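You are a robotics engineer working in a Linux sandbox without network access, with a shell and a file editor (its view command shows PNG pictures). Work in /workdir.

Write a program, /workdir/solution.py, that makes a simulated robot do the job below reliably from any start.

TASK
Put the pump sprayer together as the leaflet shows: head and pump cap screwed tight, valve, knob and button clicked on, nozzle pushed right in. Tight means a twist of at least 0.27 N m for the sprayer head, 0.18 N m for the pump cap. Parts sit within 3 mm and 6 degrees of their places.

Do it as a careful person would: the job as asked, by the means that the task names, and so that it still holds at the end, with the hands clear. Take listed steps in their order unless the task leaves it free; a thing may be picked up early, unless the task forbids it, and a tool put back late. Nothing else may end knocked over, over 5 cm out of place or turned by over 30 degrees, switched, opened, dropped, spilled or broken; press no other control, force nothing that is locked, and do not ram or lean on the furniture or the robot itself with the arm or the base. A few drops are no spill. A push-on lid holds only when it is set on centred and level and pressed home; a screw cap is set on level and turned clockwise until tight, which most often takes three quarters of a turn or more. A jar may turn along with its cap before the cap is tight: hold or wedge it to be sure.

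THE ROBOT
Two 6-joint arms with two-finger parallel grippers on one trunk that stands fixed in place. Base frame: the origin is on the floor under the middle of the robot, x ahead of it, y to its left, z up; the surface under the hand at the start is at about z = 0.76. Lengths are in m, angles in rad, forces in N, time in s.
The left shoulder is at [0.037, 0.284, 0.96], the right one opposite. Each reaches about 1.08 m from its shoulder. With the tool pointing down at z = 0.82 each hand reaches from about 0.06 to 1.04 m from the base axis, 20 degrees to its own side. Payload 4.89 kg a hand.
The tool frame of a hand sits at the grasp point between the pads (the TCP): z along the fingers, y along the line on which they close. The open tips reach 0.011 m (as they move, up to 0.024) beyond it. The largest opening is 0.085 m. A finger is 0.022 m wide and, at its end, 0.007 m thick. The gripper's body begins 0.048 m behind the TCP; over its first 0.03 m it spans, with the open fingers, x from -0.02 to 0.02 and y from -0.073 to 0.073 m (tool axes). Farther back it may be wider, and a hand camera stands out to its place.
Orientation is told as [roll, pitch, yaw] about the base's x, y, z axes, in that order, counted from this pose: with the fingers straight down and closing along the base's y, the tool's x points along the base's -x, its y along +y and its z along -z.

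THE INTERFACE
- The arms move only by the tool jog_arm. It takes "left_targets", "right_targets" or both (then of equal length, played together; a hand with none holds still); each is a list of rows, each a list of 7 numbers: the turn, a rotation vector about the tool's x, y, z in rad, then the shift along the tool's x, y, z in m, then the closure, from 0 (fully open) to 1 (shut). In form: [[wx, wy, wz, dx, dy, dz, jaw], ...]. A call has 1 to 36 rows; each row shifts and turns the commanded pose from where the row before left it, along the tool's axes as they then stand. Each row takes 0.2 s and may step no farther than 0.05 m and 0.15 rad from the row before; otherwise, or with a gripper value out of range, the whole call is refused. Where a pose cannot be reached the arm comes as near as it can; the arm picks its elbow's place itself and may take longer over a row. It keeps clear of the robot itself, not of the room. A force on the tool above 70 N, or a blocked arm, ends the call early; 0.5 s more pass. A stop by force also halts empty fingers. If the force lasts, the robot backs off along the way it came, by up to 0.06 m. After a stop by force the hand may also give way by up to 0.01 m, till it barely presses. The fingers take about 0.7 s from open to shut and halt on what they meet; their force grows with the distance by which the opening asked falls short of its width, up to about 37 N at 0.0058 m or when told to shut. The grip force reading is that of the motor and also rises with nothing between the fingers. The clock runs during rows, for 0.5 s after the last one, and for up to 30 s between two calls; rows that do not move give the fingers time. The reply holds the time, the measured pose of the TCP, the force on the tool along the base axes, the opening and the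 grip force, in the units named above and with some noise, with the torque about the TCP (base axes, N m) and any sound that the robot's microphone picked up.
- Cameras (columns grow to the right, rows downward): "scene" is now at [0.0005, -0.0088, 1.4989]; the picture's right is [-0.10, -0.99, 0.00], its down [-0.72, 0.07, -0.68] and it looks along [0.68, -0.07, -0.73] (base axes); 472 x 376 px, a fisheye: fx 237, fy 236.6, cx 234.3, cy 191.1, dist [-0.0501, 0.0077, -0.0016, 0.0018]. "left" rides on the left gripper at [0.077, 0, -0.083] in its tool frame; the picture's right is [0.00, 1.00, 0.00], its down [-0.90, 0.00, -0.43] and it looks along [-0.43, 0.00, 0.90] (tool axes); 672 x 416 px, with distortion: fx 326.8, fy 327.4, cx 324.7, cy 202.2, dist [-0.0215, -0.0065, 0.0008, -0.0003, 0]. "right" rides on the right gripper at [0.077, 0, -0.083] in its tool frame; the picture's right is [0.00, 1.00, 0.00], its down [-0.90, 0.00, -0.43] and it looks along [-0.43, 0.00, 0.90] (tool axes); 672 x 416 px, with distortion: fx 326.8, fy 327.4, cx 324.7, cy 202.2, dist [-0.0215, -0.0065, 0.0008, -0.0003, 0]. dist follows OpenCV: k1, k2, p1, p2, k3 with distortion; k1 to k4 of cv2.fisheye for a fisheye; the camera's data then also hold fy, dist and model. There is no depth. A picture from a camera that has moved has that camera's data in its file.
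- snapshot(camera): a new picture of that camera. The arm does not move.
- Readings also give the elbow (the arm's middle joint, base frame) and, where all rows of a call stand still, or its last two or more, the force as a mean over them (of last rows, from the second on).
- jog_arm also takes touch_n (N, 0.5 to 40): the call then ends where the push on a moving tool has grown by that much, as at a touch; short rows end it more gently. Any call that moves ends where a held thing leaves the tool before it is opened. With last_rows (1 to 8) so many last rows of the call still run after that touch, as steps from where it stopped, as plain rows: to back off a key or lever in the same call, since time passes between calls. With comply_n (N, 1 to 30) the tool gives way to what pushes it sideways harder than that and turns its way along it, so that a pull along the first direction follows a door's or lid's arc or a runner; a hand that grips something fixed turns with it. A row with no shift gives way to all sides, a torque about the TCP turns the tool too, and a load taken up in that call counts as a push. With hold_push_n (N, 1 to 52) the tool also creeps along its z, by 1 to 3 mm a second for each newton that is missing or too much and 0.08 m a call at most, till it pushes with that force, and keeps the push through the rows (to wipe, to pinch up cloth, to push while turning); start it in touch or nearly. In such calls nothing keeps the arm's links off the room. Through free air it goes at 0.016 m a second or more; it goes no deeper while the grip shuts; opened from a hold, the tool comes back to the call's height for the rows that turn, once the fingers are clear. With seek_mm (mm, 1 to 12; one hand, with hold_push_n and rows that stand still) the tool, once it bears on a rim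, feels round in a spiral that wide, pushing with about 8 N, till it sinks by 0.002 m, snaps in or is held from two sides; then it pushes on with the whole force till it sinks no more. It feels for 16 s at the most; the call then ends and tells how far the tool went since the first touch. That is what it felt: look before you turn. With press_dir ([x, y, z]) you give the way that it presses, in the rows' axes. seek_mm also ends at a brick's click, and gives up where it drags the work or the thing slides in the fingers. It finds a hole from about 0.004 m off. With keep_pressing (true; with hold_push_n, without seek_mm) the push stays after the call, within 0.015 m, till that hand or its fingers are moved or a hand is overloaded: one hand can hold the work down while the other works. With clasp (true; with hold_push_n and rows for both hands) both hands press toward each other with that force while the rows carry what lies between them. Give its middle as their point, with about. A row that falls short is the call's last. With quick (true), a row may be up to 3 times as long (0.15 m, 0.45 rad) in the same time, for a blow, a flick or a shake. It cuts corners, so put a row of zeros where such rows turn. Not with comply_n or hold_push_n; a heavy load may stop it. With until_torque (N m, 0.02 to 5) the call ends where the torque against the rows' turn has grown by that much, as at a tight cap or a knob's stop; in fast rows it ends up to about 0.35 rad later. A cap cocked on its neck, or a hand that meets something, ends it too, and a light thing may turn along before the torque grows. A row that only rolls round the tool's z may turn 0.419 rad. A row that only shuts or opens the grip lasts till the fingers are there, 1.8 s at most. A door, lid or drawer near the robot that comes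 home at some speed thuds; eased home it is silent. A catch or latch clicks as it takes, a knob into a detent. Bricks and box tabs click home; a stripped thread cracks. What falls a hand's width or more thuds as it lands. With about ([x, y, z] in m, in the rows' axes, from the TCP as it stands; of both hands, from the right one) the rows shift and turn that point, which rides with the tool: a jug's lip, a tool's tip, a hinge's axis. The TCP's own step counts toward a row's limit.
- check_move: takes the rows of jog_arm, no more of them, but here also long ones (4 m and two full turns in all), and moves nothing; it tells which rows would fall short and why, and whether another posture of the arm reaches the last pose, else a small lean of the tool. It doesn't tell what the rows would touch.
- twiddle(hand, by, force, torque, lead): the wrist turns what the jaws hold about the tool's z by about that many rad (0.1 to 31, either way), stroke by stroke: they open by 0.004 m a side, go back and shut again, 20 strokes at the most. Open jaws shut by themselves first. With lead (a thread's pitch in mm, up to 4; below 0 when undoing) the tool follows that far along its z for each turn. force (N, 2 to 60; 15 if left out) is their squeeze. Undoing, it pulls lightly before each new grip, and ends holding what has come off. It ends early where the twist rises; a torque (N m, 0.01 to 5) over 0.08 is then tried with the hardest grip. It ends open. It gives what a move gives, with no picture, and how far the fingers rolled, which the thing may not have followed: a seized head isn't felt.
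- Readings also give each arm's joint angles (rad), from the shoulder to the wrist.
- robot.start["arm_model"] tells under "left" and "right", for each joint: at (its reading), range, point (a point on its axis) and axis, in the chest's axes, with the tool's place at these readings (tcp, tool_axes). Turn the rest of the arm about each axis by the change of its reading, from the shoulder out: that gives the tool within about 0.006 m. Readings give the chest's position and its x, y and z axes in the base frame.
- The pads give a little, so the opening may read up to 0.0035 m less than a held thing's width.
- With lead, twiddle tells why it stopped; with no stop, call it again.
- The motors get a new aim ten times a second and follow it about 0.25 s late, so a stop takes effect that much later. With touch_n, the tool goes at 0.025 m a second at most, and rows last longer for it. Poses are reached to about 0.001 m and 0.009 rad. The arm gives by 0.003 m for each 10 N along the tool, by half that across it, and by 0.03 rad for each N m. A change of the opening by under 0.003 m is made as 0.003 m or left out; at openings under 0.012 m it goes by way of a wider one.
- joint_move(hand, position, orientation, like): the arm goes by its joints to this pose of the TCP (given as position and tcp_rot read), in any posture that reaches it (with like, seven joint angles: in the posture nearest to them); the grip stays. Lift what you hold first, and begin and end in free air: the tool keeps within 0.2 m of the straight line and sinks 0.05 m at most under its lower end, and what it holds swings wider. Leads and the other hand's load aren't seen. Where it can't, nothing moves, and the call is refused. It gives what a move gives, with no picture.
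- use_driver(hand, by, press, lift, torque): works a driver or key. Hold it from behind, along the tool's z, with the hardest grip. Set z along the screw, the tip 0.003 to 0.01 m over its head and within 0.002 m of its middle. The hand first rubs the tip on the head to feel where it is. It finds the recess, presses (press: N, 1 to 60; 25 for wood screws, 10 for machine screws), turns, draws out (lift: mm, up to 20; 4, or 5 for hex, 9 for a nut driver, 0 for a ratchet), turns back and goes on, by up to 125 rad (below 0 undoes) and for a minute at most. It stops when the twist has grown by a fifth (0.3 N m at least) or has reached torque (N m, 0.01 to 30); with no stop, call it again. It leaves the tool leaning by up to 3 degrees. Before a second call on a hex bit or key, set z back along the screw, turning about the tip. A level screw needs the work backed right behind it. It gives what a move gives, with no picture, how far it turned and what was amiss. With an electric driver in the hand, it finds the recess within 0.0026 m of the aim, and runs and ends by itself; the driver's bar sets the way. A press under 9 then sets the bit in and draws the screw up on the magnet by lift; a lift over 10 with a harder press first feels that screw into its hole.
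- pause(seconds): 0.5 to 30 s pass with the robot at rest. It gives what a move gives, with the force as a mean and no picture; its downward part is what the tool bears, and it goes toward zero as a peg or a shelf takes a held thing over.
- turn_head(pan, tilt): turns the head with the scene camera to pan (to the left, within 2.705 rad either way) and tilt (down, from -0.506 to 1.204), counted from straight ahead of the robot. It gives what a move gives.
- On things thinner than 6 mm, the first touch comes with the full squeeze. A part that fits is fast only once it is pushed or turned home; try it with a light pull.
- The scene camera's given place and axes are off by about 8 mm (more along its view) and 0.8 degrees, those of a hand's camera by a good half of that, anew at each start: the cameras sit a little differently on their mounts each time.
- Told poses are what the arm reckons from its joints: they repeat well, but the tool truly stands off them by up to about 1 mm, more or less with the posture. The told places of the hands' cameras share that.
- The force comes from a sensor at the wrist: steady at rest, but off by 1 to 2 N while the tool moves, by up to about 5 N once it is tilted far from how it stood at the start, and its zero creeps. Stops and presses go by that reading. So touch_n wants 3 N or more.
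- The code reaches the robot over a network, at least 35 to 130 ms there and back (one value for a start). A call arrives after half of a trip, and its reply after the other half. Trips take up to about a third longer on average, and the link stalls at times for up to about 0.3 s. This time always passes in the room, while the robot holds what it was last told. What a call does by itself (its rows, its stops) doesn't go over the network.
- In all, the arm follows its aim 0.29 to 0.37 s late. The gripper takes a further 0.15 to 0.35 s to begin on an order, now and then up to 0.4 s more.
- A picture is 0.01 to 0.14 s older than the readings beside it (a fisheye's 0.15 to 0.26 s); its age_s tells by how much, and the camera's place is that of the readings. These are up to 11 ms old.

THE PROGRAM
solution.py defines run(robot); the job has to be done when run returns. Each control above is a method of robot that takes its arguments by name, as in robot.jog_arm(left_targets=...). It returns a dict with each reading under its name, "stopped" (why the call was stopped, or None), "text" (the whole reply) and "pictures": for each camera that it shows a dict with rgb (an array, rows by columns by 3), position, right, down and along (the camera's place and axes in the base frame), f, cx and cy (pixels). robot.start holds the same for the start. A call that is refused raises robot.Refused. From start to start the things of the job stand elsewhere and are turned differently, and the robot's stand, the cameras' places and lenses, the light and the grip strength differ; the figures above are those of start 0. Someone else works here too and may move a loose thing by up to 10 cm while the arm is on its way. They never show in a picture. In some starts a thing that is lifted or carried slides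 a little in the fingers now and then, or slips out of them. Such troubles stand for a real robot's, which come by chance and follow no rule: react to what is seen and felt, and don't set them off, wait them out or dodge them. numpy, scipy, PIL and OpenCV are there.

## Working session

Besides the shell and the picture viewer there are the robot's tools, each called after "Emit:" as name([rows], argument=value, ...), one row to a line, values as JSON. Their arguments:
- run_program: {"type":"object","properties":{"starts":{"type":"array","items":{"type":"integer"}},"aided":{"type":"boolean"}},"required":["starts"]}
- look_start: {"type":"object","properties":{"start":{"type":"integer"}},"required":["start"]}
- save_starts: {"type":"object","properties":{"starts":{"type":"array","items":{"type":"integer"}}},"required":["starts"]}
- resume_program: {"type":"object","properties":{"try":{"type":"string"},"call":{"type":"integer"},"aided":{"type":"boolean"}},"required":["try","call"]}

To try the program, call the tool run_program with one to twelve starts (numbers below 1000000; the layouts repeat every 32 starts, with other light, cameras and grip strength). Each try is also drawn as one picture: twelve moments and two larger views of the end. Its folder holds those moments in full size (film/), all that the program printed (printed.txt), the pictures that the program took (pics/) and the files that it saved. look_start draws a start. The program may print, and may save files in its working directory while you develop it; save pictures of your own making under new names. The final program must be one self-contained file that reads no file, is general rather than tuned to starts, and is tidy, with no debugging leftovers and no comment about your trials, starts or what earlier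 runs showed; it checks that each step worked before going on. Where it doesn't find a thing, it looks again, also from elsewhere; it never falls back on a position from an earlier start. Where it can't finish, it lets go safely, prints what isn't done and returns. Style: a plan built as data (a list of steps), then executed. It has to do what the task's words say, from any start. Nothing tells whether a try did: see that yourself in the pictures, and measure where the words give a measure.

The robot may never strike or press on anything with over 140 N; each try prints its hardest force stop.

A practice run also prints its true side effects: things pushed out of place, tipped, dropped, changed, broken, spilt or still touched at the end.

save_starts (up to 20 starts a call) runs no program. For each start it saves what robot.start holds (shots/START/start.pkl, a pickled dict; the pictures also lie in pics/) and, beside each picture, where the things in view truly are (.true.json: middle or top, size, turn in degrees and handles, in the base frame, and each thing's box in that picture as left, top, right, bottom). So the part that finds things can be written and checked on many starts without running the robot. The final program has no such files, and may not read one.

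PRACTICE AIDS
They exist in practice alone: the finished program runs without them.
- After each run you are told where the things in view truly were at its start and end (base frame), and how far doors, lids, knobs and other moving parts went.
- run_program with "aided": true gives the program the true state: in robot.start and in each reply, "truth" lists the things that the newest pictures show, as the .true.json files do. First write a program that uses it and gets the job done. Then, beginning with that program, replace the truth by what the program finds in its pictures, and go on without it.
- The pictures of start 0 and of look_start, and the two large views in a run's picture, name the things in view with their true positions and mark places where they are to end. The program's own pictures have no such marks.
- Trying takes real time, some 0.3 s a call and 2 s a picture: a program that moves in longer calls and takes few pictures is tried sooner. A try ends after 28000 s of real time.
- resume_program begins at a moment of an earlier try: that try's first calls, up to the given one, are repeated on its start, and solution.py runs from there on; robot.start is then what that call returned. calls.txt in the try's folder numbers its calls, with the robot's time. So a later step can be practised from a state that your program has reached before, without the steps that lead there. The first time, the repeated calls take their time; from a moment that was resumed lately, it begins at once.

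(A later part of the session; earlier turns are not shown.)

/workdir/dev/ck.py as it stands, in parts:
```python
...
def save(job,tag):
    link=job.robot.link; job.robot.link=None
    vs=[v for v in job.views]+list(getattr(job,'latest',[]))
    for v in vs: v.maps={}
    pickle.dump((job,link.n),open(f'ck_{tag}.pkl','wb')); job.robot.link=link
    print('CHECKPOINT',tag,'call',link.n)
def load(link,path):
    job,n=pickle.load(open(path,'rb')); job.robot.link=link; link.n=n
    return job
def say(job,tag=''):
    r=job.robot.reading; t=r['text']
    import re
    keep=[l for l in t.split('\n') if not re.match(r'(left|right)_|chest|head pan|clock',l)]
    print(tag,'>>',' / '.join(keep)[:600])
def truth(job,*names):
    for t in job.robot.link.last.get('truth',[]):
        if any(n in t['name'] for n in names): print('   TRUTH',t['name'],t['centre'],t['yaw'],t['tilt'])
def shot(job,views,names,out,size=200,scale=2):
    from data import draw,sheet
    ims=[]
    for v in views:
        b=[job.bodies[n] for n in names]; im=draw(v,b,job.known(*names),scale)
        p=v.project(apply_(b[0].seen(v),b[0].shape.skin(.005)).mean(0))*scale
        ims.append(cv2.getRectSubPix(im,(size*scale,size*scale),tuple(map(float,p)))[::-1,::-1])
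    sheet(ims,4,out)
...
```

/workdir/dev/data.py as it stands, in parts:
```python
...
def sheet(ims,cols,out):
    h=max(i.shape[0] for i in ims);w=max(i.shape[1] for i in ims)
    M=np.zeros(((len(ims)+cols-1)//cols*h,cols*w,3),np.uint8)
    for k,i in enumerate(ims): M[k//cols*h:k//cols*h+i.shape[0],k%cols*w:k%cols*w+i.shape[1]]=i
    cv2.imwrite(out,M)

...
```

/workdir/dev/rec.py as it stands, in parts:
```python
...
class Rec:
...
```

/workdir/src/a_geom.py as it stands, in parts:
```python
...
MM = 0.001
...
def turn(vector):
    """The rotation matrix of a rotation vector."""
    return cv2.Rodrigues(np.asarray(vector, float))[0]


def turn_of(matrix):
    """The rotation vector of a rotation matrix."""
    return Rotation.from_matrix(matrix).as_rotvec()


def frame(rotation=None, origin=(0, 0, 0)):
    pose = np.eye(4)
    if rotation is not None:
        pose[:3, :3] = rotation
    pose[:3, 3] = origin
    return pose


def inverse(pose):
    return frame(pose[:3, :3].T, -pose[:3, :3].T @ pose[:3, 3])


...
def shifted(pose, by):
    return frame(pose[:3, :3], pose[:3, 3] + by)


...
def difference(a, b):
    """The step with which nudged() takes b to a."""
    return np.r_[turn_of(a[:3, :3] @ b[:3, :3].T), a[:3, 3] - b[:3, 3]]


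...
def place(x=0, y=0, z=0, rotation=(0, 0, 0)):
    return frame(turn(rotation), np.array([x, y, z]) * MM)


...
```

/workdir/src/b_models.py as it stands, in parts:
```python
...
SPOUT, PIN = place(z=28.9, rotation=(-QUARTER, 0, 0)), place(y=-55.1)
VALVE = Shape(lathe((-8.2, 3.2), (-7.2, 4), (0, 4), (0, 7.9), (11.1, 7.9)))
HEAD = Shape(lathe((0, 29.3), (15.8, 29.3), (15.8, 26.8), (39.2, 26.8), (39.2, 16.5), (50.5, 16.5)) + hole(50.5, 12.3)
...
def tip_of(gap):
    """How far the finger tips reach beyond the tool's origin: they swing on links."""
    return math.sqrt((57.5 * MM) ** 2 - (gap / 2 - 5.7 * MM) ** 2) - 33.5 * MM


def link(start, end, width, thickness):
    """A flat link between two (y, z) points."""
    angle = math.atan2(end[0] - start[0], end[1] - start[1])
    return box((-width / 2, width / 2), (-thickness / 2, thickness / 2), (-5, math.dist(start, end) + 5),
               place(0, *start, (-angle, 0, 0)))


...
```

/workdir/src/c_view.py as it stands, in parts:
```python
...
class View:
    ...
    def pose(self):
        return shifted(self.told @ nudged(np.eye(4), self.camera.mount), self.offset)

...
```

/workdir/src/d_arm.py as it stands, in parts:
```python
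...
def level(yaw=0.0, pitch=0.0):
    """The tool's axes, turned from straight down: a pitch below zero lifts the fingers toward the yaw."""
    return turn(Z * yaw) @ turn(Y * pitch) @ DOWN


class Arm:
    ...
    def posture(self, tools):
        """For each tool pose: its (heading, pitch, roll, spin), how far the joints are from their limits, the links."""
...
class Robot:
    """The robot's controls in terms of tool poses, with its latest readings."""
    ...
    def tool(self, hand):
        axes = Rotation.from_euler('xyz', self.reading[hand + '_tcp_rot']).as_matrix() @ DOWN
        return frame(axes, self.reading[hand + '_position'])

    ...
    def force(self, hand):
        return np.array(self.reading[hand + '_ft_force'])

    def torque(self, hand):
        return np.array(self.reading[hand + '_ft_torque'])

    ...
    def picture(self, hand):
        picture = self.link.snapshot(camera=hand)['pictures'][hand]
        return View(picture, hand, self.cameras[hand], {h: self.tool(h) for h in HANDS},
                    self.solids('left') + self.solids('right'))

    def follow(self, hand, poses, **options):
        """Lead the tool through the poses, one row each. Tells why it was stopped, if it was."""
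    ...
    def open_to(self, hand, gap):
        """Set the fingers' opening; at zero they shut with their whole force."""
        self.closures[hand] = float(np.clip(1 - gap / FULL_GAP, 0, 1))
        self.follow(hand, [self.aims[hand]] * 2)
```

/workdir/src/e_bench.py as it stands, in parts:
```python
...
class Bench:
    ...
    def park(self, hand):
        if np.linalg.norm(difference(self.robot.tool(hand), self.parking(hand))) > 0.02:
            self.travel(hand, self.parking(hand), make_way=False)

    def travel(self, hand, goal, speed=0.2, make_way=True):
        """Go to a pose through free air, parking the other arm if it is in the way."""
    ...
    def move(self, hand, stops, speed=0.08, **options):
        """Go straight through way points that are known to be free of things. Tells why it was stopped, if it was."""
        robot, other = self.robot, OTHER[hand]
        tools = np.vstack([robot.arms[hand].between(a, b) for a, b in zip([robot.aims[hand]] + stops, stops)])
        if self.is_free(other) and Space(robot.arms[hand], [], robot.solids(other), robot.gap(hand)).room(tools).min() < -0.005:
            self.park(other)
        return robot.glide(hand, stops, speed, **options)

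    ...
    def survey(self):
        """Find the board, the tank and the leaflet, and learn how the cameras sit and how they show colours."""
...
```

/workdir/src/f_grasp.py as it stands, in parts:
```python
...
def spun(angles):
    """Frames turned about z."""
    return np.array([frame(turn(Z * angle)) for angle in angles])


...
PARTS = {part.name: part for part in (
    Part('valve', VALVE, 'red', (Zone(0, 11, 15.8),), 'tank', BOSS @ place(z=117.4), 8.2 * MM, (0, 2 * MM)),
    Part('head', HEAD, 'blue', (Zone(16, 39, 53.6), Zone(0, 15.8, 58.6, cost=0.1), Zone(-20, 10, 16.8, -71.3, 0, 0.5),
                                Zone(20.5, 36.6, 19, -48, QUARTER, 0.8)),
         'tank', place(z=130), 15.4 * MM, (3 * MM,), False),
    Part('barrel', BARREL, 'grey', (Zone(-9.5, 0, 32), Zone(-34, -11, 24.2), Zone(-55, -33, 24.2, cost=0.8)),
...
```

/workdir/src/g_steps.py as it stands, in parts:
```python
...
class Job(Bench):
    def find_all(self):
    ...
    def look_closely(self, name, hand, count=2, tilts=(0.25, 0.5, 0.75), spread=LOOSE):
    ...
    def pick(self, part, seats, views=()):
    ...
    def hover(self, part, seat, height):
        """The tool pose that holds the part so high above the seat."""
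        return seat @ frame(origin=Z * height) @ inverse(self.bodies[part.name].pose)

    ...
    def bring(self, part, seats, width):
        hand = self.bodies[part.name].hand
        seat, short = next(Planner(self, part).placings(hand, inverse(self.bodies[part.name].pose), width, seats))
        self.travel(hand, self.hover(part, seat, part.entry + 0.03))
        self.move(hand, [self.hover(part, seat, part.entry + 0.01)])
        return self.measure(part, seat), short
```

View /tmp/m.png

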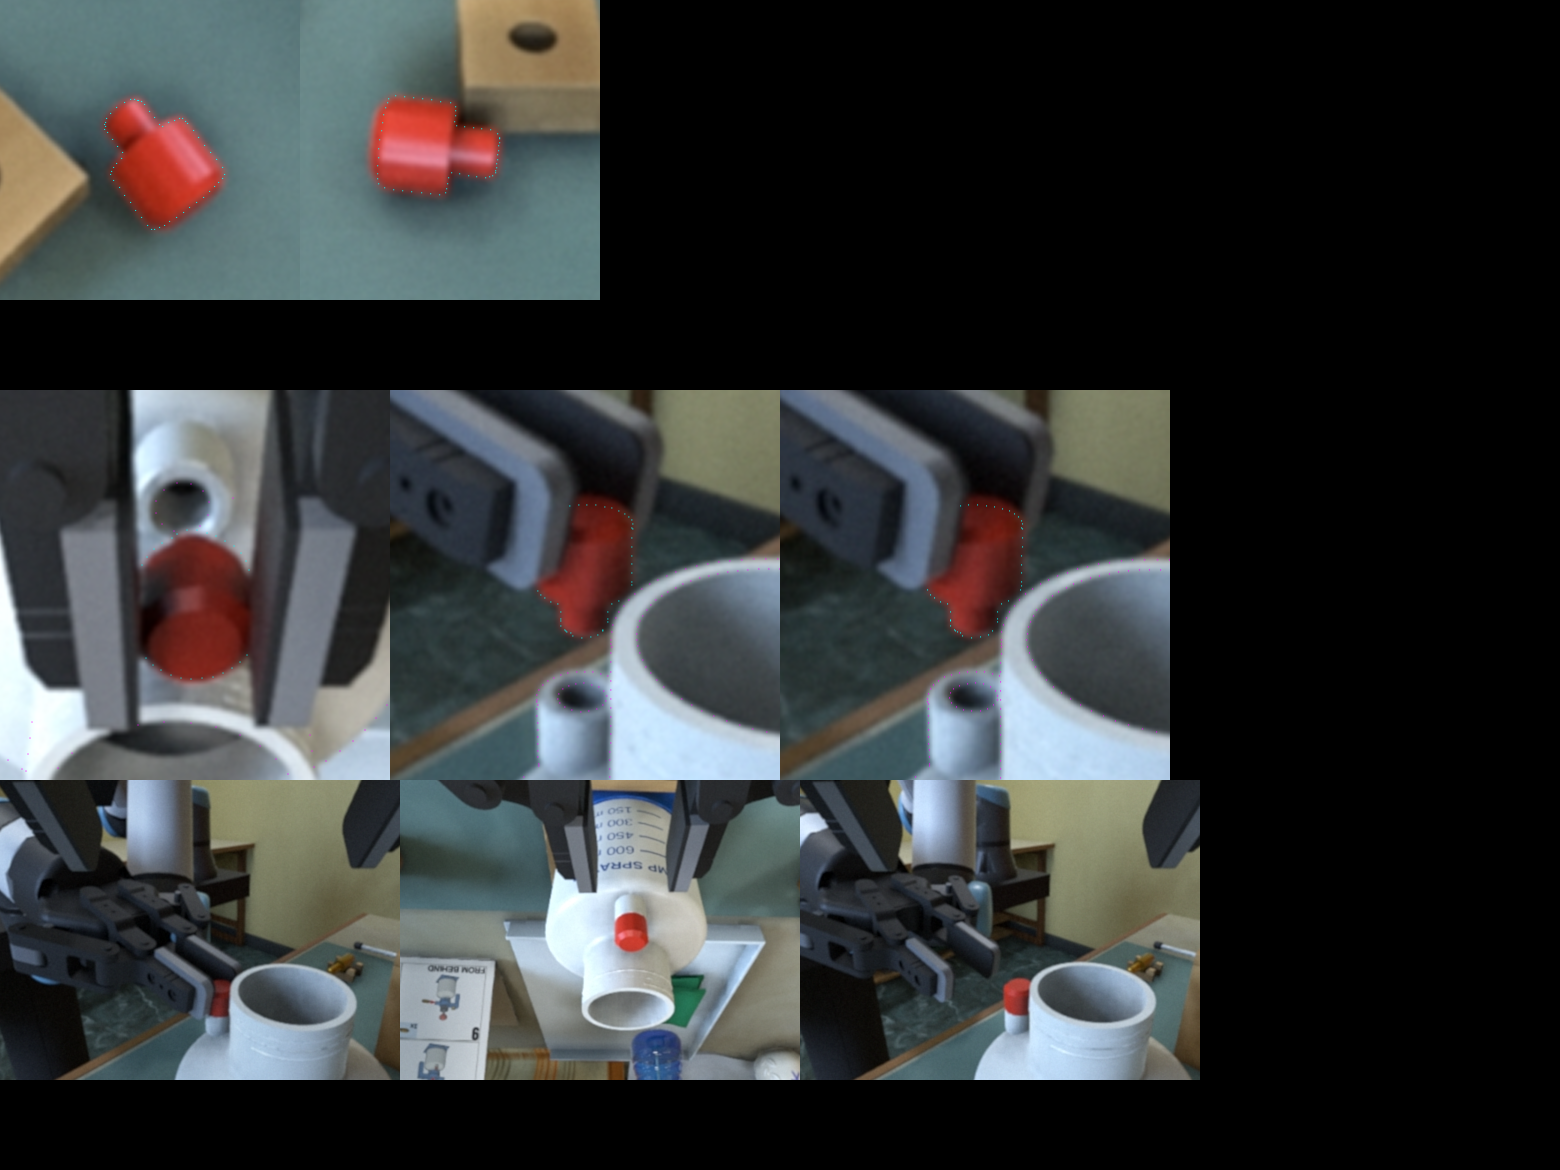

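```bash
cd /workdir; sed -i 's/(0, 7.9), (11.1, 7.9)))/(0, 7.9), (10.8, 7.9), (12.8, 6.1)))/' src/b_models.py
python - <<'E'
s=open('/workdir/dev/ck.py').read()
s=s.replace("    job,n=pickle.load(open(path,'rb')); job.robot.link=link; link.n=n\n","""    job,n=pickle.load(open(path,'rb')); job.robot.link=link; link.n=n
    import b_models
    for k,b in job.bodies.items():
        if hasattr(b_models,k.upper()): b.shape=getattr(b_models,k.upper())
""")
s=s.replace("r'(left|right)_|chest","r'(left|right)_|(left|right) joints|chest")
s=s.replace("    print(tag,'>>',' / '.join(keep)[:600])","    print(tag,'>>',' / '.join(keep)[:300])")
s+='''
def rel(job,name,seat,hand=None):
    from a_geom import inverse,turn_of
    b=job.bodies[name]; P=inverse(seat)@job.robot.tool(b.hand)@b.pose
    return np.r_[P[:3,3]*1e3,np.degrees(turn_of(P[:3,:3]))].round(1)
'''
open('/workdir/dev/ck.py','w').write(s)
E
cat > solution.py <<'E'
import sys,time
sys.path[:0]=['/workdir/src','/workdir/dev']
from g_steps import *
from rec import Rec
from ck import *
def run(link):
    j=load(Rec(link),'/workdir/runs/012_start32/ck_valve.pkl'); r=j.robot
    p=PARTS['head']; j.park('left')
    views,m=j.look_closely('head','right'); print(m.share); shot(j,views,['head'],'v0.png',260,1)
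    seats=j.seats(p); seats=seats[seats[:,1,1]>.8]
    g=j.pick(p,seats,views); h=g.hand
    seat,short=j.bring(p,seats,g.width); shot(j,j.latest,['head','tank'],'v1.png',260,1); print('short',short,'yaw',np.degrees(turn_of(seat[:3,:3])))
    save(j,'hover')
    for z in (20,-6):
        st=j.move(h,[j.hover(p,seat,z*MM)],**({'touch_n':6} if z<10 else {})); say(j,z)
        print(rel(j,'head',seat),r.force(h))
    d=(-seat[:3,2]@r.tool(h)[:3,:3]).tolist()
    for f in (5,10):
        st=r.follow(h,[r.aims[h]]*5,hold_push_n=f,press_dir=d); say(j,f)
        print(rel(j,'head',seat),r.force(h),r.torque(h))
    r.picture(OTHER[h]); truth(j,'head','tank')
    j.bodies['head'].hand=None; j.bodies['head'].pose=r.tool(h)@j.bodies['head'].pose
    r.open_to(h,g.width+.012); j.move(h,[r.aims[h]@place(z=-50)]); r.picture(h); r.picture(OTHER[h]); truth(j,'head','tank')
    print(r.reading.keys())
    save(j,'head')
E
```

```text
(no output)
```

Emit:
resume_program(try="012_start32", call=55, aided=true)

```text
start 32: the program ran to its end; ended at 174 s after 27 calls; force stops 0; side effects: none; picture: runs/013_start32/film.png
truly, at the start (base frame, m): pump barrel middle [0.651, 0.325, 0.78], turned 88.0 degrees; piston rod middle [0.695, 0.26, 0.835], turned -90.0 degrees; spray nozzle middle [0.584, 0.232, 0.786], turned 180.0 degrees; relief valve middle [0.566, 0.075, 0.776], turned -17.0 degrees; sprayer head middle [0.707, -0.381, 0.794], turned -78.0 degrees; pump cap middle [0.546, -0.234, 0.78], turned 132.0 degrees; pump knob middle [0.516, -0.357, 0.783], turned -155.0 degrees; thumb button middle [0.524, 0.129, 0.775], turned -136.0 degrees; sprayer tank middle [0.68, -0.05, 0.84], turned -90.0 degrees; sprayer leaflet middle [0.937, -0.413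, 0.893], turned -93.0 degrees; sprayer board middle [0.635, -0.05, 0.816], turned -90.0 degrees
truly, at the end (base frame, m): pump barrel middle [0.651, 0.325, 0.78], turned 88.0 degrees; spray nozzle middle [0.584, 0.232, 0.786], turned -178.0 degrees; relief valve middle [0.64, -0.049, 0.888], turned -178.0 degrees; sprayer head middle [0.674, -0.06, 0.91], turned -120.0 degrees; pump cap middle [0.546, -0.234, 0.78], turned 132.0 degrees; pump knob middle [0.516, -0.357, 0.783], turned -155.0 degrees; thumb button middle [0.524, 0.129, 0.775], turned -136.0 degrees; sprayer tank middle [0.68, -0.049, 0.84], turned -90.0 degrees; sprayer board middle [0.635, -0.05, 0.816], turned -90.0 degrees; microfibre cloth middle [0.928, -0.001, 0.775], its own corners [[0.872, 0.062, 0.768], [0.869, 0.053, 0.774], [0.861, 0.051, 0.78], [0.877, 0.062, 0.785]], 28% lying open; tray middle [0.963, -0.035, 0.772], turned -90.0 degrees; sprayer leaflet middle [0.937, -0.413, 0.893], turned -93.0 degrees; spray head middle [1.077, 0.026, 0.89], turned -178.0 degrees; spray bottle middle [1.079, 0.026, 0.853], turned -178.0 degrees
0.7378540690594246
pick head right share 0.72 [-5.31  7.9   5.75 -0.08  0.15  0.54] opening 0.0348
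 down None [ 0.6   1.32  1.4   0.24  0.2  -0.08]
 gap 0.0181 0.016800000000000002 [-0.2 -0.6  1.8]
 up None 0.0181 in hand 0.62 285 [-10.34 -12.43  -8.7   -0.19   0.83  -0.63]
 measure 3 [(0.59, 935), (0.7, 321)] [22.26 -3.08 10.93  1.03 -0.31 -1.11] [-1.05  1.83 -2.17  0.74 -0.54  0.25] [array([-0.06, -0.  , -0.01]), array([0.62, 0.45, 0.07]), array([ 0.01, -0.05, -0.32])]
short 0.003 yaw [  0.1    0.17 -29.96]
CHECKPOINT hover call 73
20 >> 
[ 0.4 -0.6 20.   0.1 -0.  -0.1] [ 1.2 -0.1 -0.8]
-6 >> stopped in row 3 (right hand): the force on the tool changed by as much as was asked; the commanded pose now lies on the row's line, as far along as the tool got
[-0.1 -0.6  8.9  0.1 -0.1  0. ] [ 1.3 -0.3  1.5]
5 >> 
[-0.3 -0.2  8.6 -0.1 -0.2  0.1] [ 0.2 -1.1  3.9] [-0.17  0.02  0.16]
10 >> 
[ 0.1 -0.4  8.8  0.1 -0.1 -0.1] [-1.  -1.4  9.3] [-0.11  0.06  0.17]
   TRUTH sprayer head [0.674, -0.062, 0.91] -120.0 1
   TRUTH sprayer tank [0.68, -0.05, 0.841] -90.0 1
   TRUTH sprayer head [0.674, -0.06, 0.91] -120.0 0
   TRUTH sprayer tank [0.68, -0.049, 0.84] -90.0 0
   TRUTH spray head [1.077, 0.026, 0.89] -178.0 0
dict_keys(['stopped', 'text', 'clock', 'left_position', 'left_tcp_rot', 'left_ft_force', 'left_ft_torque', 'left_finger_gap', 'left_finger_force', 'left_joint angles', 'left_elbow', 'right_position', 'right_tcp_rot', 'right_ft_force', 'right_ft_torque', 'right_finger_gap', 'right_finger_force', 'right_joint angles', 'right_elbow', "right joints allow a turn about the tool's z of", 'chest position', 'chest axes', 'head pan, tilt', 'truth', 'pictures'])
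CHECKPOINT head call 82
```

```bash
cd /workdir/runs/013_start32; python - <<'E'
import sys; sys.path[:0]=['/workdir/src','/workdir/dev']
from data import *
fs=sorted(glob.glob('pics/*.png'))[-3:]
a=cv2.imread('v0.png'); b=cv2.imread('v1.png')
c=np.hstack([cv2.imread(f)[60:400,130:560] for f in fs])
sheet([np.hstack([a[:,:520],b[:,:780]]),c],1,'/tmp/m.png')
E
head -3 calls.txt; tail -2 calls.txt
```

```text
1 1.9 s jog_arm
2 2.0 s snapshot
3 4.3 s jog_arm
81 173.8 s snapshot
82 173.9 s snapshot
```

View /tmp/m.png

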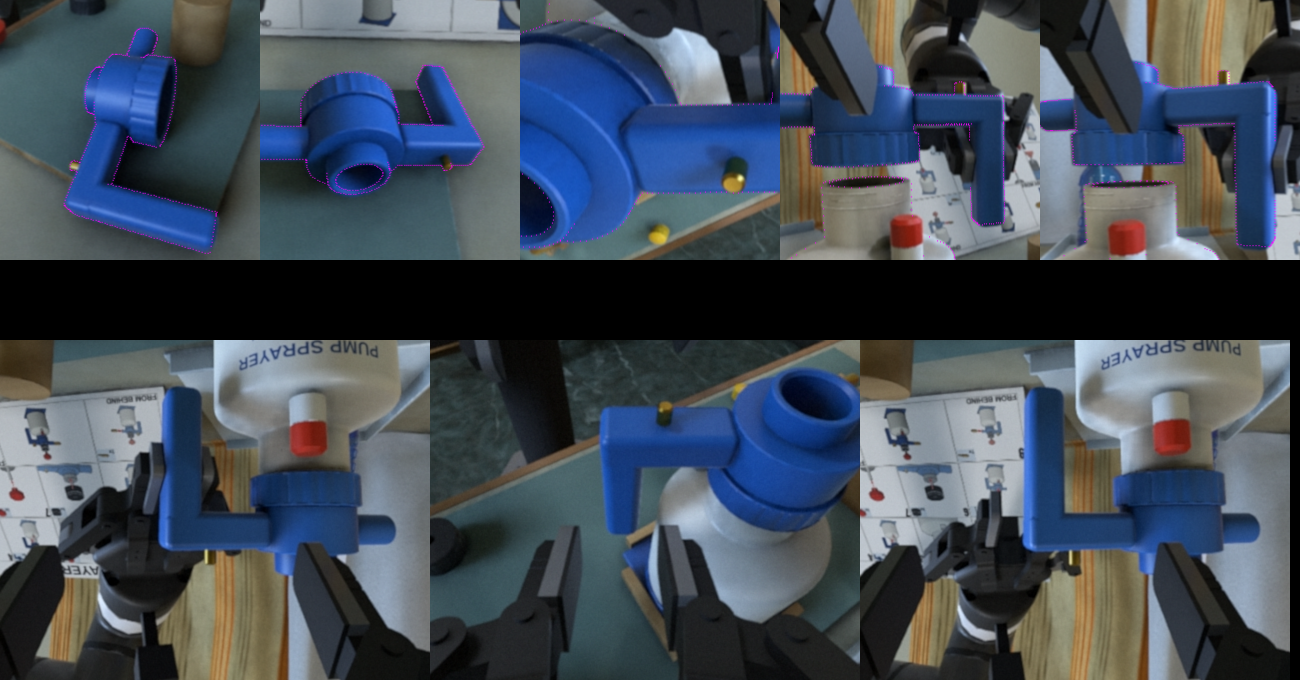

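```bash
cd /workdir; cat > solution.py <<'E'
import sys,time
sys.path[:0]=['/workdir/src','/workdir/dev']
from g_steps import *
from rec import Rec
from ck import *
def run(link):
    j=load(Rec(link),'/workdir/runs/013_start32/ck_head.pkl'); r=j.robot; h='right'; b=j.bodies['head']
    j.park('left')
    views,m=j.look_closely('head','right',tilts=(.6,.9,1.2)); print(m.share,(inverse(j.bodies['tank'].pose)@b.pose)[:3,3]*1e3,np.degrees(turn_of(b.pose[:3,:3])))
    T=[b.pose@place(z=17+tip_of(.0536)*1e3)@frame(level(a)) for a in (QUARTER,-QUARTER)]
    print(r.arms[h].posture(np.array(T))[0]); k=np.argmax(r.arms[h].posture(np.array(T))[0][:,3]); t=T[k]
    r.closures[h]=.1
    j.travel(h,shifted(t,Z*.05)); j.move(h,[t],touch_n=8); r.open_to(h,0); print(r.gap(h),r.force(h),r.torque(h))
    save(j,'grip')
    z0=r.tool(h)[2,3]; y0=0
    for i in range(40):
        if r.arms[h].posture(r.tool(h)[None])[0][0,3]<-2.7: break
        a=r.aims[h]; before=r.tool(h)
        st=r.follow(h,[a@place(rotation=(0,0,.075*k)) for k in (1,2,3,4)],hold_push_n=5,until_torque=.4)
        y0+=np.degrees(difference(r.tool(h),before)[2])
        print('%.0f z %.1f'%(y0,(r.tool(h)[2,3]-z0)*1e3),r.force(h),r.torque(h),end=' '); say(j)
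        if st: break
    r.picture(h); truth(j,'r head','tank')
    r.follow(h,[r.aims[h]]*4); print(r.force(h),r.torque(h))
    save(j,'turned')
E
```

```text
(no output)
```

Emit:
resume_program(try="013_start32", call=82, aided=true)

```text
start 32: the program ran to its end; ended at 219 s after 22 calls; force stops 0; side effects: sprayer head is still touched; picture: runs/014_start32/film.png
truly, at the start (base frame, m): pump barrel middle [0.651, 0.325, 0.78], turned 88.0 degrees; piston rod middle [0.695, 0.26, 0.835], turned -90.0 degrees; spray nozzle middle [0.584, 0.232, 0.786], turned 180.0 degrees; relief valve middle [0.566, 0.075, 0.776], turned -17.0 degrees; sprayer head middle [0.707, -0.381, 0.794], turned -78.0 degrees; pump cap middle [0.546, -0.234, 0.78], turned 132.0 degrees; pump knob middle [0.516, -0.357, 0.783], turned -155.0 degrees; thumb button middle [0.524, 0.129, 0.775], turned -136.0 degrees; sprayer tank middle [0.68, -0.05, 0.84], turned -90.0 degrees; sprayer leaflet middle [0.937, -0.413, 0.893], turned -93.0 degrees; sprayer board middle [0.635, -0.05, 0.816], turned -90.0 degrees
truly, at the end (base frame, m): pump barrel middle [0.651, 0.325, 0.78], turned 88.0 degrees; piston rod middle [0.695, 0.26, 0.835], turned -90.0 degrees; spray nozzle middle [0.584, 0.232, 0.786], turned -178.0 degrees; relief valve middle [0.641, -0.049, 0.889], turned -178.0 degrees; sprayer head middle [0.691, -0.043, 0.908], turned 33.0 degrees; pump cap middle [0.546, -0.234, 0.78], turned 132.0 degrees; pump knob middle [0.516, -0.357, 0.783], turned -155.0 degrees; thumb button middle [0.524, 0.129, 0.775], turned -136.0 degrees; sprayer tank middle [0.681, -0.049, 0.841], turned -90.0 degrees; sprayer board middle [0.635, -0.05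, 0.816], turned -90.0 degrees; microfibre cloth middle [0.928, -0.001, 0.775], its own corners [[0.872, 0.062, 0.768], [0.869, 0.053, 0.774], [0.861, 0.051, 0.78], [0.877, 0.062, 0.785]], 28% lying open; tray middle [0.963, -0.035, 0.772], turned -90.0 degrees; spray head middle [1.077, 0.026, 0.89], turned -178.0 degrees; spray bottle middle [1.079, 0.026, 0.853], turned -178.0 degrees
0.6642769971756479 [ -1.28   1.83 136.71] [ -0.27   0.55 -30.43]
[[ 0.35  0.01  0.    0.69]
 [ 0.35  0.01  0.   -2.45]]
0.054 [-1.1  0.   2.8] [-0.02 -0.06  0.01]
CHECKPOINT grip call 90
-17 z -0.2 [-0.8 -0.2  5.1] [-0.03  0.02  0.09]  >> 
-34 z -0.4 [-0.8 -0.8  4.1] [ 0.24 -0.06  0.1 ]  >> 
-51 z -0.5 [-1.6 -0.8  4.5] [ 0.2  -0.15  0.09]  >> 
-69 z -0.5 [-1.9 -1.   4.8] [ 0.23 -0.18  0.1 ]  >> 
-86 z -0.5 [-1.5 -0.7  4.7] [ 0.21 -0.09  0.09]  >> 
-103 z -0.5 [-1.9 -1.5  5.9] [ 0.14 -0.35  0.08]  >> 
-120 z -0.8 [ 0.1 -1.5  4.3] [ 0.12 -0.34  0.07]  >> 
-137 z -0.9 [-0.2 -1.2  4.4] [ 0.13 -0.38  0.09]  >> 
-155 z -1.0 [-0.4 -1.2  5.9] [ 0.04 -0.32  0.08]  >> 
-172 z -1.9 [-0.6 -1.7  5.6] [-0.1  -0.29  0.08]  >> 
-189 z -2.0 [-0.7 -2.2  4.1] [-0.07 -0.3   0.07]  >> 
-206 z -2.2 [-0.4 -1.4  3.6] [-0.08 -0.29  0.08]  >> 
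   TRUTH sprayer head [0.691, -0.043, 0.908] 33.0 0
   TRUTH sprayer tank [0.681, -0.049, 0.841] -90.0 0
[-0.8 -0.8  3.6] [-0.14 -0.3   0.08]
CHECKPOINT turned call 104
```

```bash
cd /workdir
cat > solution.py <<'E'
import sys,time
sys.path[:0]=['/workdir/src','/workdir/dev']
from g_steps import *
from rec import Rec
from ck import *
def run(link):
    j=load(Rec(link),'/workdir/runs/014_start32/ck_turned.pkl'); r=j.robot; h='right'; b=j.bodies['head']
    z0=r.tool(h)[2,3]+.0022; y0=-206
    for stroke in range(3):
        t=r.aims[h]; r.open_to(h,.075); j.move(h,[shifted(t,Z*.035)])
        a=r.aims[h]; r.follow(h,[a@place(rotation=(0,0,-math.pi*k/8)) for k in range(1,9)]); j.move(h,[shifted(r.aims[h],-Z*.035)],touch_n=8); r.open_to(h,0)
        print('regrip',r.gap(h),r.force(h),r.torque(h))
        for i in range(40):
            if r.arms[h].posture(r.tool(h)[None])[0][0,3]<-2.7: break
            a=r.aims[h]; before=r.tool(h)
            st=r.follow(h,[a@place(rotation=(0,0,.05*k)) for k in (1,2,3,4)],hold_push_n=5,until_torque=.4)
            y0+=np.degrees(difference(r.tool(h),before)[2])
            print('%.0f z %.1f %.2f'%(y0,(r.tool(h)[2,3]-z0)*1e3,r.torque(h)[2]),'heard' in r.reading['text'] or '',end=' | ')
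            if st or r.torque(h)[2]>.5: say(j); break
        else: continue
        if st or r.torque(h)[2]>.5: break
    r.picture(h); truth(j,'r head','tank')
    r.follow(h,[r.aims[h]]*4); print(r.force(h),r.torque(h))
    t=r.aims[h]; r.open_to(h,.075); print(r.torque(h)); j.move(h,[shifted(t,Z*.05)]); r.picture(h); truth(j,'r head','tank')
    b.pose=frame(turn(Z*np.radians(y0))@b.pose[:3,:3],b.pose[:3,3]+Z*(t[2,3]-z0))
    views,m=j.look_closely('head','right',3,tilts=(.6,.9,1.2)); print(m.share,(inverse(j.bodies['tank'].pose)@b.pose)[:3,3]*1e3,np.degrees(turn_of(b.pose[:3,:3])))
    save(j,'tight')
E
```

```text
(no output)
```

Emit:
resume_program(try="014_start32", call=104, aided=true)

```text
start 32: the program ran to its end; ended at 334 s after 71 calls; force stops 0; side effects: none; picture: runs/015_start32/film.png
truly, at the start (base frame, m): pump barrel middle [0.651, 0.325, 0.78], turned 88.0 degrees; piston rod middle [0.695, 0.26, 0.835], turned -90.0 degrees; spray nozzle middle [0.584, 0.232, 0.786], turned 180.0 degrees; relief valve middle [0.566, 0.075, 0.776], turned -17.0 degrees; sprayer head middle [0.707, -0.381, 0.794], turned -78.0 degrees; pump cap middle [0.546, -0.234, 0.78], turned 132.0 degrees; pump knob middle [0.516, -0.357, 0.783], turned -155.0 degrees; thumb button middle [0.524, 0.129, 0.775], turned -136.0 degrees; sprayer tank middle [0.68, -0.05, 0.84], turned -90.0 degrees; sprayer leaflet middle [0.937, -0.413, 0.893], turned -93.0 degrees; sprayer board middle [0.635, -0.05, 0.816], turned -90.0 degrees
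truly, at the end (base frame, m): pump barrel middle [0.651, 0.325, 0.78], turned 88.0 degrees; piston rod middle [0.695, 0.26, 0.835], turned -90.0 degrees; spray nozzle middle [0.584, 0.233, 0.786], turned -178.0 degrees; relief valve middle [0.641, -0.049, 0.888], turned -178.0 degrees; sprayer head middle [0.675, -0.06, 0.902], turned -120.0 degrees; pump cap middle [0.546, -0.234, 0.78], turned 132.0 degrees; pump knob middle [0.516, -0.357, 0.783], turned -155.0 degrees; thumb button middle [0.524, 0.129, 0.775], turned -136.0 degrees; sprayer tank middle [0.681, -0.049, 0.84], turned -91.0 degrees; sprayer board middle [0.635, -0.05, 0.816], turned -90.0 degrees; microfibre cloth middle [0.928, -0.001, 0.775], its own corners [[0.872, 0.062, 0.768], [0.869, 0.053, 0.774], [0.861, 0.051, 0.78], [0.877, 0.062, 0.785]], 28% lying open; tray middle [0.963, -0.035, 0.772], turned -90.0 degrees
regrip 0.054 [-0.4 -0.3  2.6] [-0.1  -0.23  0.01]
-217 z -3.2 0.09  | -229 z -3.3 0.09  | -240 z -3.5 0.07  | -251 z -3.5 0.09  | -263 z -3.6 0.08  | -274 z -3.7 0.09  | -286 z -3.8 0.08  | -297 z -3.9 0.08  | -308 z -4.0 0.06  | -320 z -4.1 0.09  | -332 z -4.1 0.09  | -343 z -4.3 0.07  | -355 z -4.8 0.08  | -366 z -4.8 0.08  | -377 z -4.9 0.08  | regrip 0.054 [-0.7 -0.7  4.1] [-0.04 -0.16  0.02]
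-388 z -5.0 0.09  | -399 z -5.2 0.09  | -411 z -5.3 0.09  | -423 z -5.4 0.07  | -434 z -5.5 0.10  | -446 z -5.6 0.07  | -457 z -5.6 0.06  | -468 z -5.8 0.08  | -480 z -5.7 0.08  | -491 z -5.7 0.09  | -502 z -5.8 0.08  | -514 z -6.1 0.10  | -525 z -6.3 0.07  | -537 z -6.4 0.07  | -548 z -6.5 0.09  | -560 z -6.7 0.08  | regrip 0.054 [-1.7 -0.3  4.1] [-0.04 -0.05  0.02]
-571 z -7.1 0.06  | -582 z -7.3 0.09  | -594 z -7.3 0.10  | -605 z -7.4 0.07  | -617 z -7.5 0.07  | -628 z -7.7 0.06  | -639 z -7.6 0.07  | -651 z -7.6 0.08  | -662 z -7.6 0.07  | -674 z -7.7 0.07  | -685 z -7.8 0.08  | -697 z -7.9 0.15  | -708 z -7.8 0.38  | -719 z -7.9 0.52  |  >> 
   TRUTH sprayer head [0.676, -0.059, 0.902] -120.0 1
   TRUTH sprayer tank [0.681, -0.049, 0.841] -91.0 1
[-3.1 -3.4  6.5] [-0.06  0.01  0.42]
[ 0.01 -0.03  0.03]
   TRUTH sprayer head [0.675, -0.06, 0.902] -120.0 0
   TRUTH sprayer tank [0.681, -0.049, 0.84] -91.0 0
0.6895244365724312 [ -0.2    2.09 129.09] [  0.1    0.33 -29.94]
CHECKPOINT tight call 175
```

```bash
cd /workdir
cat >> src/g_steps.py <<'E'

    def spin_of(self, hand, tool):
        return self.robot.arms[hand].posture(tool[None])[0][0, 3]

    def wind(self, hand, angle, stride, push=5, **options):
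        """Turn the tool clockwise about its own axis, pressing lightly. Returns how far it went, and why it stopped."""
        robot, turned = self.robot, 0.0
        while turned < angle - 0.02:
            before, rows = robot.tool(hand), min(30, math.ceil((angle - turned) / stride))
            step = min(stride, (angle - turned) / rows)
            stopped = robot.follow(hand, [robot.aims[hand] @ place(rotation=Z * step * (k + 1)) for k in range(rows)],
                                   hold_push_n=push, **options)
            turned += turn_of((inverse(before) @ robot.tool(hand))[:3, :3])[2]
            if stopped:
                return turned, stopped
        return turned, None
E
cat > solution.py <<'E'
import sys,time
sys.path[:0]=['/workdir/src','/workdir/dev']
from g_steps import *
from rec import Rec
from ck import *
def run(link):
    j=Job(Robot(Rec(link))); r=j.robot
    j.survey(); j.find_all()
    p=PARTS['head']; b=j.bodies['head']; j.park('left')
    key=tuple(np.round(j.bodies['board'].pose[:2,3]/.05-(.7,0)).astype(int)); yaw={(13,0):0,(13,1):50,(12,-1):-100}.get(key,140)
    if 'cap' in j.bodies and j.bodies['cap'].pose[2,2]<.98: yaw=180
    views,m=j.look_closely('head','right')
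    seats=j.bodies['tank'].pose@p.seat@spun(np.radians([yaw]))
    g=j.pick(p,seats,views); h=g.hand
    seat,short=j.bring(p,seats,g.width,); print('yaw',yaw)
    for z in (20,0): st=j.move(h,[j.hover(p,seat,z*MM)],**({'touch_n':6} if z<10 else {}))
    print(rel(j,'head',seat),r.force(h))
    b.hand=None; b.pose=r.tool(h)@b.pose
    r.open_to(h,g.width+.012); j.move(h,[r.aims[h]@place(z=-50)]); j.park(OTHER[h])
    total=0
    for stroke in range(5):
        T=[b.pose@place(z=17+tip_of(.0536)*1e3)@frame(level(a)) for a in (QUARTER,-QUARTER)]
        t=max(T,key=lambda t:j.spin_of(h,t) if j.spin_of(h,t)<2.9 else -9)
        r.closures[h]=.1
        j.travel(h,shifted(t,Z*.04)); j.move(h,[t],touch_n=8); r.open_to(h,0); zero=r.torque(h)[2]; t0=r.tool(h)
        a,st=j.wind(h,j.spin_of(h,t)+2.85,.08,until_torque=.15); total+=a
        print('stroke %.0f total %.0f dz %.1f zero %.2f'%(np.degrees(a),np.degrees(total),(r.tool(h)[2,3]-t0[2,3])*1e3,zero),r.torque(h),st and st[:90])
        if st:
            for k in range(6):
                r.picture(h); truth(j,'r head')
                if r.torque(h)[2]>.5: break
                a,st=j.wind(h,.07,.035); total+=a; print('  %.0f'%np.degrees(total),r.torque(h)[2],end='')
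            st=True
        b.pose=r.tool(h)@inverse(t0)@b.pose
        t=r.aims[h]; r.open_to(h,.075); j.move(h,[shifted(t,Z*.04)])
        if st: break
    r.picture(h); truth(j,'r head','tank')
E
```

```text
(no output)
```

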